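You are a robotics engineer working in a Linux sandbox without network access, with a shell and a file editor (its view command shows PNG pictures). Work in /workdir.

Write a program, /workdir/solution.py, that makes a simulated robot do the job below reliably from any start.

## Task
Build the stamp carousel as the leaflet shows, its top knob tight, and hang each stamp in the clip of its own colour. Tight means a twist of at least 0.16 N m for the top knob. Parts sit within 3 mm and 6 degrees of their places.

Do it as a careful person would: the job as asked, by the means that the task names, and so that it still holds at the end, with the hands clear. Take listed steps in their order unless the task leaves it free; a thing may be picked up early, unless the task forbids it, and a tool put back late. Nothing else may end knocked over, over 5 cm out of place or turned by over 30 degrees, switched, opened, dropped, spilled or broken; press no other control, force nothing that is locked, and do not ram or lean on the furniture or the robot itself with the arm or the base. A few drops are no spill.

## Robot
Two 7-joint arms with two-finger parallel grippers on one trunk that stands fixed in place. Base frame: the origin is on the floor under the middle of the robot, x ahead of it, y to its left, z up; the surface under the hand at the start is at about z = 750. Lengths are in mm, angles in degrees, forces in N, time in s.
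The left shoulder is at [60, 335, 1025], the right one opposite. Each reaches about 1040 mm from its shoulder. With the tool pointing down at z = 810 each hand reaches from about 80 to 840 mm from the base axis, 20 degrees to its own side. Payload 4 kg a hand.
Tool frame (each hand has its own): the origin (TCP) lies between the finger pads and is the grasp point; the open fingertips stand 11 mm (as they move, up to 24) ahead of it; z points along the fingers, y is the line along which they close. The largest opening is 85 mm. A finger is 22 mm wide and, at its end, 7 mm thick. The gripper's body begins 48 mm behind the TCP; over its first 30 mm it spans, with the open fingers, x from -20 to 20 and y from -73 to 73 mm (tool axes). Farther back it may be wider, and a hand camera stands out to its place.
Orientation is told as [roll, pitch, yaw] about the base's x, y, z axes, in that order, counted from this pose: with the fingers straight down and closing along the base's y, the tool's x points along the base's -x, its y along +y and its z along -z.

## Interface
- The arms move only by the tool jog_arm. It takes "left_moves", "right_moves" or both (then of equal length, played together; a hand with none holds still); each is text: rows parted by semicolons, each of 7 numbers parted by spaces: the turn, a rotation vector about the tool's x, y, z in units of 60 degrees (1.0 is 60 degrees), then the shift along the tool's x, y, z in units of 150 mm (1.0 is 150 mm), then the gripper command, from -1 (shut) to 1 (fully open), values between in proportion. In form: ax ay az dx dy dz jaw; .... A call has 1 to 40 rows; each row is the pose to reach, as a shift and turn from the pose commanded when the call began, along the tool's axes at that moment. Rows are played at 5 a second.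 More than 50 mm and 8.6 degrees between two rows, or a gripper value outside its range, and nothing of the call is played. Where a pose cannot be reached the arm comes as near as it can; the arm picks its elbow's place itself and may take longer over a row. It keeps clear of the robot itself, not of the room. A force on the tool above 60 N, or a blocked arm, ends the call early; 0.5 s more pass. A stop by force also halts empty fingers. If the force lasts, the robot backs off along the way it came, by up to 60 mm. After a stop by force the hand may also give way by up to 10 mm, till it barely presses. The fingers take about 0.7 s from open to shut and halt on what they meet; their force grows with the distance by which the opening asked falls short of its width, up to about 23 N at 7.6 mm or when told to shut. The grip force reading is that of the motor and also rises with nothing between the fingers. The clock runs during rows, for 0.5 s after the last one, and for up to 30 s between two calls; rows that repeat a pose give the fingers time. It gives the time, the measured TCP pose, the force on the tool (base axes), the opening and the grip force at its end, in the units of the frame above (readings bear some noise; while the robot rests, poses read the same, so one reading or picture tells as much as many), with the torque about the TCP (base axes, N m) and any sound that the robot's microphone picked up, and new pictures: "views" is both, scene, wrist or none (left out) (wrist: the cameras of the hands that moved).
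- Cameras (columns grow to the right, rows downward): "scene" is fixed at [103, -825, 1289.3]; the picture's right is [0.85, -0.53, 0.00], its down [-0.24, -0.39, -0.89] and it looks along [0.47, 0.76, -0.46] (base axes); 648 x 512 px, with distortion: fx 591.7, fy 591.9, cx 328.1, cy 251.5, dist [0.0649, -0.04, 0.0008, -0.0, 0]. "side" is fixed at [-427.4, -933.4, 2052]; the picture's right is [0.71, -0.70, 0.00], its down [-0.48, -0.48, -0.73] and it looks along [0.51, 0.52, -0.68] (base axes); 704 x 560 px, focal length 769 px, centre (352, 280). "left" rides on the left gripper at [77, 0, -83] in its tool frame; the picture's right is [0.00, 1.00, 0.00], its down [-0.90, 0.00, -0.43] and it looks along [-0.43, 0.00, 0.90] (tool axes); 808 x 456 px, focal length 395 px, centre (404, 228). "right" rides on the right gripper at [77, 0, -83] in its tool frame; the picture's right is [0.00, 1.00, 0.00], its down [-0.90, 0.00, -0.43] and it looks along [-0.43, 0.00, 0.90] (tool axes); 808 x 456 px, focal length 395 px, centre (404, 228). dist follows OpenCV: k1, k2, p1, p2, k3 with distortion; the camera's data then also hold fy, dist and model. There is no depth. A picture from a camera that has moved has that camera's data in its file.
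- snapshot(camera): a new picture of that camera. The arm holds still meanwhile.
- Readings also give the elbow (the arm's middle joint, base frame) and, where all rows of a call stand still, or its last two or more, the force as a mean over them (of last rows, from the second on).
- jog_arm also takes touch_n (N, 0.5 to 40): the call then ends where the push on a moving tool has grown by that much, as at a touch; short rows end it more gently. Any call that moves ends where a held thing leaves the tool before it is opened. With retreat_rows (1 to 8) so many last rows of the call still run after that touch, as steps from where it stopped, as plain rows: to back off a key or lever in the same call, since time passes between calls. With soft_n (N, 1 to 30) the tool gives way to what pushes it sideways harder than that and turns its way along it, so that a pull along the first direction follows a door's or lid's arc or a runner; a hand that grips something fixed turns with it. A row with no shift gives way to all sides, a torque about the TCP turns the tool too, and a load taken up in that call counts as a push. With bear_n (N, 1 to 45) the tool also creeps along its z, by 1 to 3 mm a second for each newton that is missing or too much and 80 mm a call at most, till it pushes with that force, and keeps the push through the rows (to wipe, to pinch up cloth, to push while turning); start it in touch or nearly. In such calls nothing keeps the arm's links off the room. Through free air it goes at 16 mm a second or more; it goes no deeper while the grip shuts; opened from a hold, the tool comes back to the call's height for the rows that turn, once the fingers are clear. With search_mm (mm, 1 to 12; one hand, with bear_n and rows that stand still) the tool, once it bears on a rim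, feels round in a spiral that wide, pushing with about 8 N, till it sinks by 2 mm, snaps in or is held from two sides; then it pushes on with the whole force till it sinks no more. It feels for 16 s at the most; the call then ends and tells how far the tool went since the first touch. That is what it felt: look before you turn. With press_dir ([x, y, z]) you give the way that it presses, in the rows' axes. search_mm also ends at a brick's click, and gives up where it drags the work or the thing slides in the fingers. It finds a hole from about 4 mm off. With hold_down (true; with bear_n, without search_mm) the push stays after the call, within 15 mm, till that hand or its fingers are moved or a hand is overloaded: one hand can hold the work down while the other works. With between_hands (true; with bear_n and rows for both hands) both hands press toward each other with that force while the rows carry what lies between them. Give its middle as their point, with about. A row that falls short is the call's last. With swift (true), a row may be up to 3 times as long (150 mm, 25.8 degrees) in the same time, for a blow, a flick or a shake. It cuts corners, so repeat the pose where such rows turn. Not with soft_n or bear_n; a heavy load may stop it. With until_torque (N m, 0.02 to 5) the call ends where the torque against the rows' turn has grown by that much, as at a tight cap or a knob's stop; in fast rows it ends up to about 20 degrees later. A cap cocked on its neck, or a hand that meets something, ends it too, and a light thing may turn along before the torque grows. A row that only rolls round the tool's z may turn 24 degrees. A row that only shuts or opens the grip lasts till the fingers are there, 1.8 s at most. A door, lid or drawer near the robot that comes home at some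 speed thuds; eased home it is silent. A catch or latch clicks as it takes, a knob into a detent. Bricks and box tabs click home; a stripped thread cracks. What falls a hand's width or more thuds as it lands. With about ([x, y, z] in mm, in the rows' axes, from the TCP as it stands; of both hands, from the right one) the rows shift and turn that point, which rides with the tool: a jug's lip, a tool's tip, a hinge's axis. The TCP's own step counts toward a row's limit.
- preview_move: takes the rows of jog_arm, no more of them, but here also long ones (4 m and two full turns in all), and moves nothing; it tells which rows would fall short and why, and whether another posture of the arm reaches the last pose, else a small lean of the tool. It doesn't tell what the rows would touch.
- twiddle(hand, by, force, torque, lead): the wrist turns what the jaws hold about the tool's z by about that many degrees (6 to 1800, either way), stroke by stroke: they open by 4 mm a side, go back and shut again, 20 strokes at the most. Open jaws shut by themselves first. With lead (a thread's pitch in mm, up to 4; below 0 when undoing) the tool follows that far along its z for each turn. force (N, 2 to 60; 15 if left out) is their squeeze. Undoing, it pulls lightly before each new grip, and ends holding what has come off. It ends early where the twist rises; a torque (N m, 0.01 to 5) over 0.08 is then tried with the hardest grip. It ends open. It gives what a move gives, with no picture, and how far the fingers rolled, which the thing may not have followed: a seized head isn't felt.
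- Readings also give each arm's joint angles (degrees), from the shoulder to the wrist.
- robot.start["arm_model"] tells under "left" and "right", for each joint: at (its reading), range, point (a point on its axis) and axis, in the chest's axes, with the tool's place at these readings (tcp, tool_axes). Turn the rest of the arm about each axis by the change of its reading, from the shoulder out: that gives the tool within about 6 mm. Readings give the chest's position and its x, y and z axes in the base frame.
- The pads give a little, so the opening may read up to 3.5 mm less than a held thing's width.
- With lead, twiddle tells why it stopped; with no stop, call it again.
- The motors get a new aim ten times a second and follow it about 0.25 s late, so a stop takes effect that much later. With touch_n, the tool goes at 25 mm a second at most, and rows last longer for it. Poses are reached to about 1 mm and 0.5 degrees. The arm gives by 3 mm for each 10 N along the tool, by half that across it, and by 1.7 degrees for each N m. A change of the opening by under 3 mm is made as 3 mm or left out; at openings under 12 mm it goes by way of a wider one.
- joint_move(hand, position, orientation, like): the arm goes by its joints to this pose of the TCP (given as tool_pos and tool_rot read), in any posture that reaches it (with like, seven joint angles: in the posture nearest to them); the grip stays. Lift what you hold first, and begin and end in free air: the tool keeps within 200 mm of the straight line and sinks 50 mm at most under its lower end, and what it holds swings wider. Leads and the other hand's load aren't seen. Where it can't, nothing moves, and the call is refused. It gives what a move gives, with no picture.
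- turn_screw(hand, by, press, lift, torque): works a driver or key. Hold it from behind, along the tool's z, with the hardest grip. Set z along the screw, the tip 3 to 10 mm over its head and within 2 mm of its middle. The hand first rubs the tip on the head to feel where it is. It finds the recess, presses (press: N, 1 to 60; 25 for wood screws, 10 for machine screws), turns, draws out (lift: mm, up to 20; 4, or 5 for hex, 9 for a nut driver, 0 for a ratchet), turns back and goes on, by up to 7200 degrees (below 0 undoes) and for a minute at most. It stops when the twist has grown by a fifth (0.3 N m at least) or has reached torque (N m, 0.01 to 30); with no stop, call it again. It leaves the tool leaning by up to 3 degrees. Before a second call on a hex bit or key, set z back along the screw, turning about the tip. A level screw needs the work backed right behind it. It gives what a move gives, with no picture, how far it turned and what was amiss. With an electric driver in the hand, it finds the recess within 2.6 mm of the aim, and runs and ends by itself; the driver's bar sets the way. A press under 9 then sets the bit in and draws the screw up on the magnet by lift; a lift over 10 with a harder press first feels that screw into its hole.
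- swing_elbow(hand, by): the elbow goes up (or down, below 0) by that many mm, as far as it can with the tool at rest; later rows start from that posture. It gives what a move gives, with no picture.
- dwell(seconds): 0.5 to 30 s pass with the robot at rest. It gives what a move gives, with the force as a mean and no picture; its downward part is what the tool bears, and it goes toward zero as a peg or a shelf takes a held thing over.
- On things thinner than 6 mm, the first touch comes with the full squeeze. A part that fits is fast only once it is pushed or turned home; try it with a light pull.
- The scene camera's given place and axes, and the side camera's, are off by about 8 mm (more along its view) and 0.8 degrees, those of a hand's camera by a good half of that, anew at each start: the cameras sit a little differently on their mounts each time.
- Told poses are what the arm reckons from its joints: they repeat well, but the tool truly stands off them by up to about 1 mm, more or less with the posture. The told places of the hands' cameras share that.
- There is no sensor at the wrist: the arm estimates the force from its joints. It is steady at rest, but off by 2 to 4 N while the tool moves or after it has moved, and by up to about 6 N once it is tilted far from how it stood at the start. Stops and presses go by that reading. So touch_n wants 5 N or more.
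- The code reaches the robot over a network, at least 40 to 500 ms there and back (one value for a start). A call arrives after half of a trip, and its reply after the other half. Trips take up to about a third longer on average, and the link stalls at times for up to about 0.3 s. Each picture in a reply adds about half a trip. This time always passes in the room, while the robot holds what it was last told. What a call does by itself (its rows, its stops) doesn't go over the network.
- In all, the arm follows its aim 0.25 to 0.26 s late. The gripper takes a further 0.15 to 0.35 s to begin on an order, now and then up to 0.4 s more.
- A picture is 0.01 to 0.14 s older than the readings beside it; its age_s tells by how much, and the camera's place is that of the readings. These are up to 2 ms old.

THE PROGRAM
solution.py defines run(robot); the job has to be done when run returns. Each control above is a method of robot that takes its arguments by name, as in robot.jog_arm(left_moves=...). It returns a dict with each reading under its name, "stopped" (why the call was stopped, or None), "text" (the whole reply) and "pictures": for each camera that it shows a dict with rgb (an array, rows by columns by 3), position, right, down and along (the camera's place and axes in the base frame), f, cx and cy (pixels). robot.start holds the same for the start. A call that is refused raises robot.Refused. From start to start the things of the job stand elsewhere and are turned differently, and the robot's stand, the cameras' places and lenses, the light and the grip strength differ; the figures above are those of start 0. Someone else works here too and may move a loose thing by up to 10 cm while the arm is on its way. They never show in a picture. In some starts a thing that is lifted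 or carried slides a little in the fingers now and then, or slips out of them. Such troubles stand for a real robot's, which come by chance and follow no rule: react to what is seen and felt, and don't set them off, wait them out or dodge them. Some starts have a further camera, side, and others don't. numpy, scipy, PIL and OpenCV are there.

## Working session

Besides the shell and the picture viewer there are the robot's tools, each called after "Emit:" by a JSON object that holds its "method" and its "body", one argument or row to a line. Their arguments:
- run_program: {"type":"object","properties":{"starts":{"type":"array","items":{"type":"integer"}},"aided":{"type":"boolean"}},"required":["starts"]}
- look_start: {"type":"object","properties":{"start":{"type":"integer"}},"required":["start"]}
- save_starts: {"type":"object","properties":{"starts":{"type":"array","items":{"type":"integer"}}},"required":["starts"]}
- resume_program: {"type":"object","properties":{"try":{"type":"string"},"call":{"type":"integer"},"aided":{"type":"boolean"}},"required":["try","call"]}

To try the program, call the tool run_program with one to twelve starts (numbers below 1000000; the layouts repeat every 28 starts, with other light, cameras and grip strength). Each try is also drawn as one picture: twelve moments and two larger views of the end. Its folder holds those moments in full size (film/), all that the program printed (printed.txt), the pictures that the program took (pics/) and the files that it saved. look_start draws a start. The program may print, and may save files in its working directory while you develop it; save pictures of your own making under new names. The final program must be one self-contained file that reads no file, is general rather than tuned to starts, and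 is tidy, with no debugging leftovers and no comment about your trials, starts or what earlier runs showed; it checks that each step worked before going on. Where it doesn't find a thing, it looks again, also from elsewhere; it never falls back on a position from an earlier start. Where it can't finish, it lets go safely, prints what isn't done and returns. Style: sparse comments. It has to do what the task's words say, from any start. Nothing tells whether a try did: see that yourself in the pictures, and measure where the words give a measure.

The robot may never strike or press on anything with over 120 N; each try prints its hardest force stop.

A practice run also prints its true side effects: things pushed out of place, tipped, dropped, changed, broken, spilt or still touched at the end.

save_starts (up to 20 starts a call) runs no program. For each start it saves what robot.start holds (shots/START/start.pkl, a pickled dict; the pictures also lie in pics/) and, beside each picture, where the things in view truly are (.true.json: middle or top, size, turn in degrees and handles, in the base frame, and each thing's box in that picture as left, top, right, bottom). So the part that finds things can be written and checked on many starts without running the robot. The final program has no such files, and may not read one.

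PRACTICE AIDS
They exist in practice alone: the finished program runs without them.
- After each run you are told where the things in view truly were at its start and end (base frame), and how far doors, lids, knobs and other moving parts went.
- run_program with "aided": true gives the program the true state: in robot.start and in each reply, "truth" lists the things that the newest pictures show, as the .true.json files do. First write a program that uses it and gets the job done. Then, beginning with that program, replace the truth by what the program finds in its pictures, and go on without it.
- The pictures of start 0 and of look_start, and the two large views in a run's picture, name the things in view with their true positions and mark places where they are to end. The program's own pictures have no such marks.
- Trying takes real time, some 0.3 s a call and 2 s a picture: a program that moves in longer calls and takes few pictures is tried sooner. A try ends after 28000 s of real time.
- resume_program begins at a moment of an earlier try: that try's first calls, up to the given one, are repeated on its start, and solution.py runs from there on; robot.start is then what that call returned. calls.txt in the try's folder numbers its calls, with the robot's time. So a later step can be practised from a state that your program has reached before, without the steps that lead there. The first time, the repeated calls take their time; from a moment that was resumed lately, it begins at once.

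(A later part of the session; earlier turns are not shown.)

Emit:
{"method": "run_program", "body": {
  "starts": [1,2,4,22,25,27,15,51],
  "aided": true
}}

```text
start 1: the program ran to its end; ended at 1573 s after 749 calls; force stops 0; side effects: none; picture: runs/027_start1/film.png
truly, at the start (base frame, mm): carousel foot middle [509.0, 22.0, 834.0], turned 120.0 degrees; spindle sleeve middle [453.0, 158.0, 776.0], turned 19.0 degrees; large clip wheel middle [616.0, 359.0, 766.0], turned 162.0 degrees; red handled stamp middle [374.0, 341.0, 788.0], turned 144.0 degrees; yellow handled stamp middle [462.0, 343.0, 788.0], turned -94.0 degrees; green handled stamp middle [392.0, 215.0, 788.0], turned -68.0 degrees; blue handled stamp middle [466.0, 253.0, 788.0], turned -90.0 degrees; spindle sleeve middle [455.0, -178.0, 784.0], turned -83.0 degrees; small clip wheel middle [632.0, -266.0, 766.0], turned -7.0 degrees; pink handled stamp middle [496.0, -140.0, 775.0], turned 92.0 degrees; orange handled stamp middle [379.0, -356.0, 783.0], turned -78.0 degrees; teal handled stamp middle [388.0, -277.0, 783.0], turned 112.0 degrees; purple handled stamp middle [397.0, -106.0, 762.0], turned 97.0 degrees; top knob middle [518.0, -325.0, 772.0], turned 127.0 degrees; large stamp board middle [504.0, 300.0, 754.0], turned -88.0 degrees; small stamp board middle [503.0, -258.0, 754.0], turned -90.0 degrees
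truly, at the end (base frame, mm): carousel foot middle [509.0, 22.0, 834.0], turned 120.0 degrees; spindle sleeve middle [509.0, 22.0, 863.0], turned -115.0 degrees; large clip wheel middle [509.0, 22.0, 828.0], turned 20.0 degrees; red handled stamp middle [569.0, 45.0, 814.0], turned 111.0 degrees; yellow handled stamp middle [486.0, 82.0, 814.0], turned -150.0 degrees; green handled stamp middle [448.0, -1.0, 814.0], turned -69.0 degrees; blue handled stamp middle [532.0, -39.0, 815.0], turned 20.0 degrees; spindle sleeve middle [509.0, 23.0, 794.0], turned 15.0 degrees; small clip wheel middle [509.0, 22.0, 897.0], turned 65.0 degrees; pink handled stamp middle [525.0, 58.0, 887.0], turned 67.0 degrees; orange handled stamp middle [471.0, 39.0, 887.0], turned 155.0 degrees; teal handled stamp middle [492.0, -15.0, 887.0], turned 65.0 degrees; purple handled stamp middle [545.0, 6.0, 887.0], turned 67.0 degrees; top knob middle [509.0, 22.0, 921.0], turned 156.0 degrees; large stamp board middle [504.0, 300.0, 754.0], turned -88.0 degrees; small stamp board middle [503.0, -258.0, 754.0], turned -90.0 degrees
test drop of the first sleeve
test drop of the second sleeve
the knob is no longer where it was
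test drop of the orange stamp
test drop of the teal stamp
test drop of the pink stamp
The carousel is built and all stamps hang.

start 2: the program ran to its end; ended at 3322 s after 1463 calls; force stops 0; side effects: none; picture: runs/027_start2/film.png
truly, at the start (base frame, mm): carousel foot middle [418.0, -6.0, 834.0], turned -81.0 degrees; spindle sleeve middle [349.0, 320.0, 784.0], turned -3.0 degrees; large clip wheel middle [549.0, 360.0, 765.0], turned -165.0 degrees; red handled stamp middle [327.0, 248.0, 788.0], turned 28.0 degrees; yellow handled stamp middle [406.0, 295.0, 788.0], turned -145.0 degrees; green handled stamp middle [317.0, 140.0, 784.0], turned -100.0 degrees; blue handled stamp middle [441.0, 230.0, 788.0], turned 83.0 degrees; spindle sleeve middle [433.0, -144.0, 776.0], turned -137.0 degrees; small clip wheel middle [506.0, -328.0, 766.0], turned -73.0 degrees; pink handled stamp middle [293.0, -369.0, 783.0], turned -123.0 degrees; orange handled stamp middle [475.0, -120.0, 762.0], turned 89.0 degrees; teal handled stamp middle [300.0, -289.0, 783.0], turned -32.0 degrees; purple handled stamp middle [389.0, -268.0, 783.0], turned -36.0 degrees; top knob middle [267.0, -148.0, 764.0], turned 142.0 degrees; small stamp board middle [405.0, -265.0, 754.0], turned -90.0 degrees; large stamp board middle [409.0, 276.0, 754.0], turned -83.0 degrees
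truly, at the end (base frame, mm): carousel foot middle [418.0, -6.0, 834.0], turned -81.0 degrees; spindle sleeve middle [418.0, -6.0, 863.0], turned -146.0 degrees; large clip wheel middle [417.0, -6.0, 828.0], turned 164.0 degrees; red handled stamp middle [505.0, 270.0, 788.0], turned 6.0 degrees; yellow handled stamp middle [400.0, -67.0, 814.0], turned -15.0 degrees; green handled stamp middle [479.0, -23.0, 814.0], turned 75.0 degrees; blue handled stamp middle [435.0, 56.0, 814.0], turned 164.0 degrees; spindle sleeve middle [417.0, -6.0, 794.0], turned 1.0 degrees; small clip wheel middle [417.0, -6.0, 897.0], turned -153.0 degrees; pink handled stamp middle [381.0, -25.0, 887.0], turned 27.0 degrees; orange handled stamp middle [436.0, -42.0, 887.0], turned -62.0 degrees; teal handled stamp middle [453.0, 12.0, 887.0], turned 118.0 degrees; purple handled stamp middle [399.0, 30.0, 887.0], turned 27.0 degrees; top knob middle [418.0, -6.0, 921.0], turned 177.0 degrees; large stamp board middle [409.0, 276.0, 754.0], turned -83.0 degrees; small stamp board middle [405.0, -265.0, 754.0], turned -90.0 degrees
test drop of the blue stamp
test drop of the yellow stamp
test drop of the second sleeve
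test drop of the small wheel
test drop of the knob
the right hand could not come down
the right hand could not come down
Not done: the red stamp is not in its place

start 4: the program ran to its end; ended at 2641 s after 1464 calls; force stops 0; side effects: none; picture: runs/027_start4/film.png
truly, at the start (base frame, mm): carousel foot middle [518.0, -79.0, 834.0], turned 110.0 degrees; spindle sleeve middle [577.0, 165.0, 784.0], turned 95.0 degrees; large clip wheel middle [593.0, 319.0, 766.0], turned 66.0 degrees; red handled stamp middle [294.0, 305.0, 762.0], turned -105.0 degrees; yellow handled stamp middle [464.0, 193.0, 788.0], turned -157.0 degrees; green handled stamp middle [450.0, 297.0, 788.0], turned -42.0 degrees; blue handled stamp middle [537.0, 114.0, 785.0], turned -58.0 degrees; spindle sleeve middle [313.0, -191.0, 776.0], turned -135.0 degrees; small clip wheel middle [462.0, -374.0, 766.0], turned 87.0 degrees; pink handled stamp middle [628.0, -221.0, 762.0], turned 8.0 degrees; orange handled stamp middle [357.0, -409.0, 783.0], turned -86.0 degrees; teal handled stamp middle [326.0, -356.0, 783.0], turned -74.0 degrees; purple handled stamp middle [335.0, -286.0, 783.0], turned 151.0 degrees; top knob middle [571.0, -319.0, 772.0], turned 151.0 degrees; small stamp board middle [458.0, -331.0, 754.0], turned -88.0 degrees; large stamp board middle [476.0, 232.0, 754.0], turned -85.0 degrees
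truly, at the end (base frame, mm): carousel foot middle [444.0, -31.0, 834.0], turned 110.0 degrees; spindle sleeve middle [444.0, -30.0, 794.0], turned -57.0 degrees; large clip wheel middle [443.0, -30.0, 829.0], turned -41.0 degrees; red handled stamp middle [493.0, -73.0, 814.0], turned 49.0 degrees; yellow handled stamp middle [486.0, 19.0, 815.0], turned 138.0 degrees; green handled stamp middle [476.0, 166.0, 788.0], turned -157.0 degrees; blue handled stamp middle [402.0, -78.0, 814.0], turned -37.0 degrees; spindle sleeve middle [443.0, -30.0, 863.0], turned 114.0 degrees; small clip wheel middle [444.0, -30.0, 898.0], turned 5.0 degrees; pink handled stamp middle [483.0, -27.0, 887.0], turned 6.0 degrees; orange handled stamp middle [440.0, 10.0, 887.0], turned -81.0 degrees; teal handled stamp middle [403.0, -34.0, 887.0], turned 6.0 degrees; purple handled stamp middle [447.0, -70.0, 887.0], turned -87.0 degrees; top knob middle [444.0, -31.0, 921.0], turned 152.0 degrees; small stamp board middle [458.0, -331.0, 754.0], turned -88.0 degrees; large stamp board middle [476.0, 232.0, 754.0], turned -85.0 degrees
test drop of the large wheel
test drop of the small wheel
test drop of the knob
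test drop of the orange stamp
test drop of the purple stamp
Not done: the green stamp is not in its place

start 22: the program ran to its end; ended at 1266 s after 652 calls; force stops 0; side effects: none; picture: runs/027_start22/film.png
truly, at the start (base frame, mm): carousel foot middle [483.0, 0.0, 834.0], turned -91.0 degrees; spindle sleeve middle [446.0, 122.0, 784.0], turned 161.0 degrees; large clip wheel middle [535.0, 339.0, 766.0], turned -16.0 degrees; red handled stamp middle [411.0, 180.0, 788.0], turned -105.0 degrees; yellow handled stamp middle [341.0, 367.0, 762.0], turned 29.0 degrees; green handled stamp middle [336.0, 196.0, 788.0], turned -93.0 degrees; blue handled stamp middle [642.0, 164.0, 762.0], turned 65.0 degrees; spindle sleeve middle [394.0, -400.0, 784.0], turned -28.0 degrees; small clip wheel middle [598.0, -299.0, 765.0], turned 78.0 degrees; pink handled stamp middle [396.0, -226.0, 783.0], turned 98.0 degrees; orange handled stamp middle [330.0, -412.0, 783.0], turned -76.0 degrees; teal handled stamp middle [456.0, -191.0, 775.0], turned -123.0 degrees; purple handled stamp middle [284.0, -263.0, 762.0], turned -11.0 degrees; top knob middle [344.0, -204.0, 764.0], turned 44.0 degrees; small stamp board middle [451.0, -330.0, 754.0], turned -91.0 degrees; large stamp board middle [458.0, 222.0, 754.0], turned -85.0 degrees
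truly, at the end (base frame, mm): carousel foot middle [483.0, 0.0, 834.0], turned -91.0 degrees; spindle sleeve middle [483.0, 1.0, 794.0], turned -60.0 degrees; large clip wheel middle [483.0, 0.0, 828.0], turned 113.0 degrees; red handled stamp middle [458.0, 59.0, 814.0], turned -155.0 degrees; yellow handled stamp middle [424.0, -24.0, 814.0], turned -69.0 degrees; green handled stamp middle [508.0, -59.0, 814.0], turned 24.0 degrees; blue handled stamp middle [542.0, 25.0, 814.0], turned 113.0 degrees; spindle sleeve middle [483.0, 0.0, 863.0], turned 113.0 degrees; small clip wheel middle [484.0, 0.0, 897.0], turned 158.0 degrees; pink handled stamp middle [446.0, 15.0, 887.0], turned 69.0 degrees; orange handled stamp middle [468.0, -36.0, 887.0], turned 158.0 degrees; teal handled stamp middle [521.0, -16.0, 887.0], turned -23.0 degrees; purple handled stamp middle [499.0, 38.0, 887.0], turned 68.0 degrees; top knob middle [483.0, 0.0, 921.0], turned -76.0 degrees; small stamp board middle [451.0, -330.0, 754.0], turned -91.0 degrees; large stamp board middle [458.0, 222.0, 754.0], turned -85.0 degrees
test drop of the large wheel
test drop of the small wheel
test drop of the knob
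test drop of the teal stamp
test drop of the orange stamp
The carousel is built and all stamps hang.

start 25: the program ran to its end; ended at 942 s after 369 calls; force stops 0; side effects: none; picture: runs/027_start25/film.png
truly, at the start (base frame, mm): carousel foot middle [621.0, -69.0, 834.0], turned -48.0 degrees; spindle sleeve middle [440.0, 147.0, 784.0], turned 32.0 degrees; large clip wheel middle [653.0, 241.0, 766.0], turned -26.0 degrees; red handled stamp middle [492.0, 121.0, 788.0], turned -157.0 degrees; yellow handled stamp middle [347.0, 210.0, 762.0], turned -98.0 degrees; green handled stamp middle [349.0, 155.0, 762.0], turned -124.0 degrees; blue handled stamp middle [692.0, 101.0, 762.0], turned -103.0 degrees; spindle sleeve middle [490.0, -405.0, 784.0], turned 46.0 degrees; small clip wheel middle [607.0, -405.0, 766.0], turned -94.0 degrees; pink handled stamp middle [448.0, -398.0, 783.0], turned -73.0 degrees; orange handled stamp middle [353.0, -372.0, 762.0], turned 179.0 degrees; teal handled stamp middle [475.0, -471.0, 783.0], turned 164.0 degrees; purple handled stamp middle [410.0, -233.0, 762.0], turned -66.0 degrees; top knob middle [500.0, -342.0, 772.0], turned 122.0 degrees; small stamp board middle [533.0, -364.0, 754.0], turned -84.0 degrees; large stamp board middle [535.0, 187.0, 754.0], turned -102.0 degrees
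truly, at the end (base frame, mm): carousel foot middle [460.0, -15.0, 834.0], turned -48.0 degrees; spindle sleeve middle [440.0, 147.0, 784.0], turned 32.0 degrees; large clip wheel middle [460.0, -15.0, 828.0], turned -107.0 degrees; red handled stamp middle [519.0, -251.0, 768.0], turned -64.0 degrees; yellow handled stamp middle [347.0, 210.0, 762.0], turned -98.0 degrees; green handled stamp middle [349.0, 155.0, 762.0], turned -124.0 degrees; blue handled stamp middle [692.0, 101.0, 762.0], turned -103.0 degrees; spindle sleeve middle [460.0, -15.0, 794.0], turned 153.0 degrees; small clip wheel middle [607.0, -405.0, 766.0], turned -94.0 degrees; pink handled stamp middle [448.0, -398.0, 783.0], turned -73.0 degrees; orange handled stamp middle [353.0, -372.0, 762.0], turned 179.0 degrees; teal handled stamp middle [475.0, -471.0, 783.0], turned 164.0 degrees; purple handled stamp middle [400.0, -242.0, 762.0], turned -61.0 degrees; top knob middle [553.0, -334.0, 772.0], turned 75.0 degrees; small stamp board middle [533.0, -364.0, 754.0], turned -84.0 degrees; napkin middle [591.0, -638.0, 770.0], its own corners [[564.0, -718.0, 750.0], [464.0, -612.0, 750.0], [628.0, -506.0, 750.0], [731.0, -594.0, 750.0]], 36% lying open
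and found no way there
the right hand found no way there
the right hand found no way there
the right hand found no way there
the right hand found no way there
the right hand found no way there
the right hand found no way there
the right hand found no way there
the right hand found no way there
the right hand found no way there
the right hand found no way there
the right hand found no way there
the right hand found no way there
the right hand found no way there
the right hand found no way there
the right hand found no way there
the right hand found no way there
the right hand found no way there
the right hand found no way there
the right hand found no way there
the right hand found no way there
the right hand found no way there
the right hand found no way there
the right hand found no way there
the right hand found no way there
the right hand found no way there
the right hand found no way there
the right hand found no way there
the right hand found no way there
the right hand found no way there
the right hand found no way there
the right hand found no way there
the right hand found no way there
the right hand found no way there
the right hand found no way there
the right hand found no way there
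the right hand found no way there
the right hand found no way there
the right hand found no way there
the right hand found no way there
the right hand found no way there
the right hand found no way there
the right hand found no way there
the right hand found no way there
the right hand found no way there
the right hand found no way there
the right hand found no way there
the right hand found no way there
the right hand found no way there
the right hand found no way there
the right hand found no way there
the right hand found no way there
the right hand found no way there
the right hand found no way there
the right hand found no way there
the right hand found no way there
the right hand found no way there
the right hand found no way there
the right hand found no way there
the right hand found no way there
the second sleeve could not be mounted
Not done: the small wheel is not in its place; the red stamp is not in its place; the yellow stamp is not in its place; the green stamp is not in its place; the blue stamp is not in its place; the pink stamp is not in its place; the orange stamp is not in its place; the teal stamp is not in its place; the purple stamp is not in its place; the knob is not in its place; the second sleeve is not in its place; the knob is not tight

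start 27: the program ran to its end; ended at 2000 s after 918 calls; force stops 0; side effects: none; picture: runs/027_start27/film.png
truly, at the start (base frame, mm): carousel foot middle [531.0, 20.0, 834.0], turned -5.0 degrees; spindle sleeve middle [640.0, 216.0, 784.0], turned 101.0 degrees; large clip wheel middle [601.0, 369.0, 766.0], turned 116.0 degrees; red handled stamp middle [478.0, 113.0, 762.0], turned 35.0 degrees; yellow handled stamp middle [440.0, 303.0, 788.0], turned 85.0 degrees; green handled stamp middle [347.0, 262.0, 762.0], turned -100.0 degrees; blue handled stamp middle [556.0, 187.0, 788.0], turned 144.0 degrees; spindle sleeve middle [493.0, -243.0, 784.0], turned 154.0 degrees; small clip wheel middle [611.0, -293.0, 766.0], turned 92.0 degrees; pink handled stamp middle [402.0, -351.0, 783.0], turned -104.0 degrees; orange handled stamp middle [502.0, -142.0, 783.0], turned -57.0 degrees; teal handled stamp middle [691.0, -188.0, 762.0], turned 87.0 degrees; purple handled stamp middle [394.0, -154.0, 783.0], turned 173.0 degrees; top knob middle [362.0, -220.0, 764.0], turned -79.0 degrees; large stamp board middle [532.0, 271.0, 754.0], turned -79.0 degrees; small stamp board middle [523.0, -243.0, 754.0], turned -87.0 degrees
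truly, at the end (base frame, mm): carousel foot middle [531.0, 20.0, 834.0], turned -5.0 degrees; spindle sleeve middle [531.0, 20.0, 863.0], turned -114.0 degrees; large clip wheel middle [530.0, 20.0, 828.0], turned 59.0 degrees; red handled stamp middle [564.0, 75.0, 814.0], turned 151.0 degrees; yellow handled stamp middle [476.0, 53.0, 814.0], turned -112.0 degrees; green handled stamp middle [497.0, -35.0, 814.0], turned -31.0 degrees; blue handled stamp middle [585.0, -13.0, 814.0], turned 59.0 degrees; spindle sleeve middle [531.0, 19.0, 794.0], turned -62.0 degrees; small clip wheel middle [530.0, 19.0, 897.0], turned 103.0 degrees; pink handled stamp middle [522.0, 60.0, 887.0], turned 104.0 degrees; orange handled stamp middle [492.0, 10.0, 887.0], turned -78.0 degrees; teal handled stamp middle [539.0, -20.0, 887.0], turned -167.0 degrees; purple handled stamp middle [570.0, 28.0, 887.0], turned -168.0 degrees; top knob middle [531.0, 20.0, 921.0], turned 49.0 degrees; small stamp board middle [523.0, -243.0, 754.0], turned -87.0 degrees; large stamp board middle [532.0, 271.0, 754.0], turned -79.0 degrees
test drop of the yellow stamp
test drop of the second sleeve
the small wheel could not be taken
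test drop of the small wheel
the pink stamp slipped out of the fingers
test drop of the purple stamp
the purple stamp slipped out of the fingers
the teal stamp slipped out of the fingers
test drop of the teal stamp
The carousel is built and all stamps hang.

start 15: the program ran to its end; ended at 1814 s after 732 calls; force stops 0; side effects: none; picture: runs/027_start15/film.png
truly, at the start (base frame, mm): carousel foot middle [565.0, -89.0, 834.0], turned 117.0 degrees; spindle sleeve middle [606.0, 156.0, 776.0], turned 19.0 degrees; large clip wheel middle [499.0, 302.0, 766.0], turned 152.0 degrees; red handled stamp middle [328.0, 244.0, 788.0], turned -29.0 degrees; yellow handled stamp middle [342.0, 319.0, 788.0], turned -30.0 degrees; green handled stamp middle [489.0, 150.0, 788.0], turned 23.0 degrees; blue handled stamp middle [393.0, 116.0, 788.0], turned -60.0 degrees; spindle sleeve middle [414.0, -394.0, 784.0], turned 37.0 degrees; small clip wheel middle [563.0, -385.0, 766.0], turned -96.0 degrees; pink handled stamp middle [377.0, -198.0, 783.0], turned 101.0 degrees; orange handled stamp middle [294.0, -368.0, 762.0], turned 97.0 degrees; teal handled stamp middle [425.0, -273.0, 783.0], turned -134.0 degrees; purple handled stamp middle [608.0, -204.0, 775.0], turned 133.0 degrees; top knob middle [559.0, -257.0, 772.0], turned -24.0 degrees; small stamp board middle [481.0, -313.0, 754.0], turned -97.0 degrees; large stamp board middle [423.0, 210.0, 754.0], turned -94.0 degrees
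truly, at the end (base frame, mm): carousel foot middle [460.0, -16.0, 834.0], turned 117.0 degrees; spindle sleeve middle [460.0, -16.0, 794.0], turned -66.0 degrees; large clip wheel middle [460.0, -16.0, 828.0], turned 11.0 degrees; red handled stamp middle [523.0, -4.0, 814.0], turned 101.0 degrees; yellow handled stamp middle [448.0, 47.0, 814.0], turned -169.0 degrees; green handled stamp middle [397.0, -28.0, 814.0], turned -79.0 degrees; blue handled stamp middle [472.0, -79.0, 814.0], turned 11.0 degrees; spindle sleeve middle [460.0, -16.0, 863.0], turned -24.0 degrees; small clip wheel middle [460.0, -16.0, 897.0], turned 56.0 degrees; pink handled stamp middle [483.0, 17.0, 887.0], turned 145.0 degrees; orange handled stamp middle [427.0, 6.0, 887.0], turned -34.0 degrees; teal handled stamp middle [438.0, -49.0, 887.0], turned -123.0 degrees; purple handled stamp middle [494.0, -39.0, 887.0], turned -34.0 degrees; top knob middle [460.0, -16.0, 921.0], turned 20.0 degrees; large stamp board middle [423.0, 210.0, 754.0], turned -94.0 degrees; small stamp board middle [481.0, -313.0, 754.0], turned -97.0 degrees
test drop of the first sleeve
the way for the large wheel has changed
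the way for the large wheel has changed
the large wheel cannot be made out in the fingers
test drop of the blue stamp
test drop of the second sleeve
test drop of the pink stamp
the orange stamp slipped out of the fingers
the orange stamp slipped out of the fingers
test drop of the orange stamp
The carousel is built and all stamps hang.

start 51: the program ran to its end; ended at 1802 s after 876 calls; force stops 0; side effects: none; picture: runs/027_start51/film.png
truly, at the start (base frame, mm): carousel foot middle [603.0, 44.0, 834.0], turned -14.0 degrees; spindle sleeve middle [653.0, 147.0, 776.0], turned 74.0 degrees; large clip wheel middle [638.0, 324.0, 765.0], turned -126.0 degrees; red handled stamp middle [387.0, 338.0, 788.0], turned -130.0 degrees; yellow handled stamp middle [497.0, 381.0, 784.0], turned -71.0 degrees; green handled stamp middle [379.0, 222.0, 788.0], turned 96.0 degrees; blue handled stamp middle [452.0, 209.0, 788.0], turned -90.0 degrees; spindle sleeve middle [514.0, -114.0, 758.0], turned -3.0 degrees; small clip wheel middle [560.0, -308.0, 766.0], turned 38.0 degrees; pink handled stamp middle [375.0, -326.0, 783.0], turned -41.0 degrees; orange handled stamp middle [361.0, -389.0, 775.0], turned -145.0 degrees; teal handled stamp middle [382.0, -266.0, 783.0], turned -180.0 degrees; purple handled stamp middle [662.0, -113.0, 762.0], turned 74.0 degrees; top knob middle [414.0, -131.0, 763.0], turned 179.0 degrees; large stamp board middle [490.0, 256.0, 754.0], turned -88.0 degrees; small stamp board middle [489.0, -257.0, 754.0], turned -92.0 degrees
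truly, at the end (base frame, mm): carousel foot middle [430.0, 45.0, 834.0], turned -15.0 degrees; spindle sleeve middle [430.0, 45.0, 794.0], turned 57.0 degrees; large clip wheel middle [430.0, 45.0, 828.0], turned 42.0 degrees; red handled stamp middle [477.0, 88.0, 814.0], turned 131.0 degrees; yellow handled stamp middle [387.0, 93.0, 814.0], turned -140.0 degrees; green handled stamp middle [383.0, 2.0, 814.0], turned -47.0 degrees; blue handled stamp middle [473.0, -2.0, 814.0], turned 41.0 degrees; spindle sleeve middle [430.0, 45.0, 863.0], turned -122.0 degrees; small clip wheel middle [430.0, 45.0, 897.0], turned 88.0 degrees; pink handled stamp middle [432.0, 86.0, 887.0], turned 178.0 degrees; orange handled stamp middle [390.0, 47.0, 887.0], turned -2.0 degrees; teal handled stamp middle [429.0, 5.0, 887.0], turned 177.0 degrees; purple handled stamp middle [470.0, 44.0, 887.0], turned 88.0 degrees; top knob middle [430.0, 45.0, 921.0], turned -108.0 degrees; small stamp board middle [489.0, -257.0, 754.0], turned -92.0 degrees; large stamp board middle [490.0, 256.0, 754.0], turned -88.0 degrees
test drop of the large wheel
the way for the large wheel has changed
test drop of the yellow stamp
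test drop of the small wheel
the small wheel slipped out of the fingers
test drop of the knob
the knob slipped out of the fingers
the knob slipped out of the fingers
test drop of the purple stamp
the purple stamp slipped out of the fingers
The carousel is built and all stamps hang.
```

```bash
cd /workdir; ls runs | tail -20; wc -l src/*.py
```

```text
023_start12
023_start6
023_start8
023_start9
024_start12
024_start19
025_start12
025_start19
026_start14
026_start15
026_start16
026_start18
027_start1
027_start15
027_start2
027_start22
027_start25
027_start27
027_start4
027_start51
   126 src/a_base.py
   176 src/b_shape.py
    71 src/c_chain.py
   252 src/d_view.py
   370 src/e_find.py
   323 src/f_scene.py
   293 src/g_watch.py
   276 src/h_plan.py
   400 src/i_job.py
  2287 total
```

```bash
cd /workdir; cat src/h_plan.py
```

```text
REACH = 590
SLANTED = 0, -25, 25, -45, 45, -58, 58, -34, 34
ANY_TILT = -90, 90, -65, 65, -115, 115, -125, 125, -135, 135
# Slants at which a part is put down. An upturned wheel is set on edge, so that it tips over the right way up.
LYING, ON_EDGE = (90, 102), 72


class Planner(Watch):
    """Chooses grips, arms and ways."""

    # After a mishap the costs get a random part, up to unrest, so that the next try differs.
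    site, unrest = None, 0.0

    def rated(self, part, grips):
        """The grips for which there is room, with their costs, the cheapest first."""
        options = []
        for cost, grip in grips:
            tool = grip.tool(part.pose)
            if (lean(-tool.R) > 62 or self.scene.hand_room(tool, grip.width, []) < 1
                    or self.scene.hand_room(tool, grip.width + 3 * (not grip.firm), [part]) < -0.7):
                continue
            for spare in (12, 6):
                grip.opening = grip.width + spare
                room = min(self.scene.hand_room(backed(tool, back), grip.opening, self.scene.besides(part)) + 1.5 * (not back)
                           for back in (0, 12, 24, 45))
                if room > 2.5 and self.scene.hand_room(tool, grip.opening, [part]) > 1:
                    sideways = abs(tool.R[2, 1]) * (across(part.pose.R[:, 2]) > 0.7)
                    cost += 30 / room + lean(-tool.R) ** 2 / 600 + 6 - spare / 2 + 8 * sideways
                    options.append((cost + self.dice.uniform(0, self.unrest), grip))
                    break
        return sorted(options, key=lambda option: option[0])

    def grips(self, part, tilts):
        """Ways to take the part by its band where it lies."""
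        spins = range(0, 360, 15)
        if across(part.pose.R[:, 2]) > 0.7:
            spins = heading(part.pose.R[2]) + np.array([0, 180, 14, -14, 166, -166, 28, -28, 152, -152])
        bands = part.shape.bands if lean(part.pose.R) > 135 else part.shape.bands[:1]
        return self.rated(part, [(tilt ** 2 / 600 * (abs(tilt) < 60), band_grip(part, band, spin, tilt))
                                 for band, spin, tilt in itertools.product(bands, spins, tilts)])

    def pinches(self, part, firm=False):
        """Ways to get hold of the part at all: best along or across its axis, or squarely across a clip."""
        waists = np.outer(np.linspace(7, part.shape.height - 7, round(part.shape.height / 14)), UP)
        if is_wheel(part):
            waists = [14 * UP] + [part.shape.reach * toward(90 * k) + 2.5 * UP for k in range(4)]
        options = []
        for how in itertools.product(waists, range(0, 360, 15), (0, 25, 45, 60)):
            grip = pinch(part, *how, firm)
            if grip:
                jaws = grip.pose.R[1]
                skew = jaws[2] ** 2 * (1 - jaws[2] ** 2) + abs(jaws[:2] @ unit(grip.waist[:2]))
                options.append((30 * skew, grip))
        return self.rated(part, options)

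    def pick_route(self, arm, part, grip):
        tool = grip.tool(part.pose)
        route = arm.route([backed(tool, 45), tool])
        if not route or not any(arm.lifts(route.hover, route.posture)):
            return None
        if part is self.foot or part.mounted or not grip.firm:
            return route
        lifted = [part.pose + rise * UP for rise in (70, 45, 20)]
        posture, strain = arm.trace(route.posture, [tool, grip.tool(lifted[0])])
        if strain == math.inf or not self.clear_way(part, grip, lifted, self.loose(), 0.5):
            return None
        if arm.trace(posture, [arm.perch(tool, CARRY[2])])[0] is None:
            route.cost += math.inf if is_wheel(part) else 12
        return route

    def clear_way(self, part, grip, places, skip=(), need=2.5):
        """The tool poses that take the part through the places, if hand and part have room."""
        things = self.scene.besides(part)
        way = places[:1] + [pose for a, b in zip(places, places[1:]) for pose in a.path(b, 15)]
        for pose in way[::-1]:
            if (self.scene.hand_room(grip.tool(pose), grip.width + 9 * (pose is way[-1]), things) < need
                    or self.scene.part_room(part.at(pose), [thing for thing in things if thing not in skip]) < need):
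                return None
        return [grip.tool(pose) for pose in places]

    def lowest_hold(self, grip, seat):
        """Where a part must be let go, since the spindle would meet the hand."""
        for rise in range(0, 70, 2):
            if self.scene.hand_room(grip.tool(seat + rise * UP), grip.width + 9, [self.foot]) > 2:
                break
        return seat + rise * UP

    def spindle_route(self, arm, part, grip):
        stack = [other for other in self.mounted() if not is_stamp(other)] + [self.foot]
        spins = -135 * arm.side - heading(grip.pose.R[0]) + np.array([0, 30, -30, 60, -60, 90, -90, 135, -135, 180])
        if part.shape is SMALL_WHEEL:
            spins = [heading(self.as_shown(part).R[:, 0])]
        routes = []
        for spin in spins if abs(grip.tilt()) < 15 else ():
            hover = Pose(self.foot.pose.p + UP * (SPINDLE_TOP + 18), yawed(spin))
            seat = Pose(self.foot.pose.p + UP * STACK[part.name], hover.R)
            tools = self.clear_way(part, grip, [hover, self.lowest_hold(grip, seat)], stack, 1.9)
            routes += filter(None, [tools and arm.route(tools)])
            if routes and routes[-1].cost < 1:
                break
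        return min(routes, key=lambda route: route.cost, default=None)

    def clip_way(self, stamp, spin=None):
        """The stamp's poses before its clip, in its mouth and in its seat; by default with the least turn."""
        seat, period = self.seat(stamp), 180 if stamp.shape is LARGE_STAMP else 90
        if spin is None:
            spin = period * round((heading(stamp.pose.R[:, 0]) - heading(seat.R[:, 0])) / period)
        return [spun(seat + shift, spin) for shift in (10 * UP - 29 * seat.R[:, 1], 10 * UP, 0 * UP)]

    def as_shown(self, part):
        """The part's seat, with the turn that the leaflet shows."""
        if part.shape is SMALL_WHEEL:
            return Pose(self.seat(part).p, yawed(heading(self.parts["large wheel"].pose.R[:, 0]) + 45))
        return self.clip_way(part)[2] if is_stamp(part) else self.seat(part)

    def clip_route(self, arm, stamp, grip):
        routes, large = [], stamp.shape is LARGE_STAMP
        for spin in (0, 180) if large else (0, 90, 180, 270):
            way = self.clip_way(stamp, spin)
            tools = self.clear_way(stamp, grip, [way[0] + 30 * UP] + way, [self.wheel_of(stamp)])
            route = tools and arm.route(tools)
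            if route:
                askew = wrap(heading(tools[0].R[:, 0]) - heading(way[0].p - way[1].p), 180)
                route.cost += abs(askew) / 6 + spin / 6 * large
                routes.append(route)
        return min(routes, key=lambda route: route.cost, default=None)

    def mount_route(self, arm, part, grip):
        return (self.clip_route if is_stamp(part) else self.spindle_route)(arm, part, grip)

    def free_spots(self, arm, part, avoid=None):
        """Roomy level places within the arm's easy reach and off the carousel's ground, the best first."""
        places = grid(np.arange(250, 700, 15.0), np.arange(-480, 480, 15.0), [0])
        radius = np.hypot(*part.shape.cloud[:, :2].T).max() + 4
        things = [other.cloud()[::25] for other in self.scene.besides(part)] + [self.scene.cloth[::3]]
        room = np.linalg.norm(places[:, None, :2] - np.vstack(things)[:, :2], axis=-1).min(1) - radius
        reach = np.hypot(*(places - arm.chain.shoulder)[:, :2].T)
        costs = np.hypot(*(places - part.centre)[:, :2].T) / 90 + 300 / np.clip(room, 1, 70) + abs(reach - 450) / 50
        costs += self.dice.uniform(0, self.unrest, len(costs))
        berth = radius + (80 if is_wheel(part) else 135)
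        fit_for = (room > 12) & (reach > 310) & (reach < 600) & (off_line(places, self.foot.pose.p, self.site) > berth)
        if avoid is not None:
            fit_for &= off_line(places, avoid.centre, avoid.centre) > (50 if avoid is part else 155)
        spots = []
        for place in places[fit_for][np.argsort(costs[fit_for])]:
            floor = self.scene.floor(place, radius) or is_wheel(part) and self.scene.inside(place) > 30 and TABLE + BOARD
            if floor and all(across(place - spot) > 40 for spot in spots):
                spots.append(place + floor * UP)
                if len(spots) == 8:
                    break
        return spots

    def can_raise(self, part, pose):
        """Whether the part, once laid there, can easily be taken aslant to be stood up."""
        before, part.pose = part.pose, pose
        routes = (self.pick_route(arm, part, grip) for _, grip in self.grips(part, (-45, 45))[:2] for arm in self.arms)
        able = any(route and route.cost < 4 for route in routes)
        part.pose = before
        return able

    def rest_route(self, arm, part, grip, slant, spots):
        """A way to put the part down on one of the spots, with its axis at that slant; None is just as it is held."""
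        tilt = 0 if slant is None else grip.tilt() - math.copysign(slant, grip.tilt())
        for rank, spot in enumerate(spots if abs(tilt) < 65 else ()):
            inward, routes = heading(arm.chain.shoulder - spot), []
            for side in inward + (tilt > 0) * 180 + np.array([0, 40, -40, 80, -80, 120, -120, 180]):
                R = hand_down(side, tilt) @ grip.pose.R
                R = shortest_turn(R[:, 2], UP) @ R if slant == 0 else R
                low = lowest(part.shape, R[None])[0] - 5 * (slant is None)
                pose = Pose(spot - R @ part.shape.centre * (1, 1, 0) - UP * low, R)
                tools = self.clear_way(part, grip, [pose + 35 * UP, pose], need=1 if slant != 0 or is_wheel(part) else 5)
                if slant == ON_EDGE and grip.tool(pose).p[2] < pose.p[2]:
                    return None
                if tools and self.scene.hand_room(backed(tools[1], 45), grip.width + 9, self.scene.besides(part)) > 5:
                    route = arm.route(tools)
                    if route and (slant not in LYING or self.can_raise(part, pose)):
                        routes.append(route)
                if routes and routes[-1].cost < 2:
                    break
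            if routes:
                best = min(routes, key=lambda route: route.cost)
                best.cost += rank / 2
                return best
        return None

    def plan(self, part, grips, onward):
        """The cheapest (cost, route, grip) with which the part can be taken and then carried on, or None."""
        plans = []
        for cost, grip in grips:
            best = min((plan[0] for plan in plans), default=math.inf)
            if cost > best - 0.5 or len(plans) >= 24:
                break
            for arm in self.arms:
                pick = self.pick_route(arm, part, grip)
                total = pick and cost + pick.cost + max(0, across(part.centre - arm.chain.shoulder) - 550) / 20
                rest = pick and total < best and onward(arm, part, grip)
                if rest:
                    plans.append((total + rest.cost + self.dice.uniform(0, self.unrest), pick, grip))
        return min(plans, key=lambda plan: plan[0], default=None)

    def plan_shift(self, part, avoid=None):
        """A plan that stands the part up on a free spot or, failing that, lays it there."""
        spots = {arm: self.free_spots(arm, part, avoid) for arm in self.arms}
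        if is_wheel(part) and lean(part.pose.R) > 90:
            return self.plan(part, self.pinches(part, True),
                             lambda arm, _, grip: self.rest_route(arm, part, grip, ON_EDGE, spots[arm]))
        poses = [part.pose]
        if part.shape is TUBE and lean(part.pose.R) > 45:
            poses.append(part.pose @ Pose(UP * SLEEVE, turn([180, 0, 0])))
        for slant, tilts in (0, (0,)), (0, SLANTED), *((slant, ANY_TILT) for slant in LYING):
            plans = []
            for part.pose in poses:
                plan = self.plan(part, self.grips(part, tilts),
                                 lambda arm, _, grip: self.rest_route(arm, part, grip, slant, spots[arm]))
                plans += [(plan, part.pose)] if plan else []
            if plans:
                plan, part.pose = min(plans, key=lambda entry: entry[0][0])
                return plan
        return None

    def hindrances(self, part):
        """The neighbours without which the part could be taken, the worst first."""
        near = [other for other in self.loose() if other is not part and across(other.centre - part.centre) < 150]
        everything, self.scene.parts = self.scene.parts, self.scene.besides(*near)
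        plan = near and self.plan_shift(part)
        self.scene.parts = everything
        if not plan:
            return []
        _, route, grip = plan
        rooms = {other: min(self.scene.hand_room(tool, grip.opening, [other]) for tool in (route.hover, route.goal))
                 + across(other.centre - part.centre) / 10 for other in near}
        return sorted(near, key=rooms.get)[:3]

    def drag_route(self, arm, part, grip):
        """A level pull that takes the part clear of its neighbours; the hover is where it sets out."""
        others = self.scene.besides(part)
        things = np.vstack([other.cloud()[::25] for other in others] + [self.scene.cloth[::3]])
        ends = [part.centre + length * toward(angle) for length in (55, 90) for angle in range(0, 360, 20)]
        ends = [end for end in ends if self.scene.inside(end) > min(-15, self.scene.inside(part.centre) + 70)]
        rooms = [min(off_line(things, end, end).min(), 70) + min(across(end - self.foot.pose.p), 190) / 2 for end in ends]
        for k, rise in itertools.product(np.argsort(rooms)[::-1][:12], (12, 3)):
            start = part.pose + rise * UP
            way = start.path(start + (ends[k] - part.centre), 10)
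            if all(self.scene.hand_room(grip.tool(pose), grip.width, others) > 1
                   and self.scene.part_room(part.at(pose), others + self.scene.boards) > -1 for pose in [start] + way):
                tools, pick = [grip.tool(start), grip.tool(way[-1])], self.pick_route(arm, part, grip)
                if arm.trace(arm.joints if arm.held else pick.posture, tools + [backed(tools[1], 45)])[1] < math.inf:
                    return Route(arm, tools[0], None, tools[1], (165 - rooms[k]) / 8)
        return None

    def in_the_way(self, site):
        """Loose parts that would hinder the foot on its way to that site, or the work there."""
        found = []
        for part in self.loose():
            points = part.cloud()[::9]
            needed = 70 if part.name in ("first sleeve", "large wheel") else 112
            needed += 30 * (lean(part.pose.R) > 45)
            path = off_line(points, self.foot.pose.p, site).min() if across(site - self.foot.pose.p) > 1 else math.inf
            if off_line(points, site, site).min() < needed or path < 70:
                found.append(part)
        return found

    def choose_site(self):
        """Where to build: both arms must reach all round the spindle."""
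        here = self.foot.pose.p
        places = [place for place in grid(np.arange(400, 620, 15.0), np.arange(-120, 121, 15.0), [here[2]])
                  if self.scene.floor(place, 70) == TABLE]

        def cost(place):
            far = max(across(place - arm.chain.shoulder) for arm in self.arms)
            moving = 0 if place is here else 5 + across(place - here) / 100 + max(0, far - 530) / 40
            return moving + 3 * len(self.in_the_way(place)) + max(0, far - REACH)

        self.site = min([here] + places, key=cost)
```

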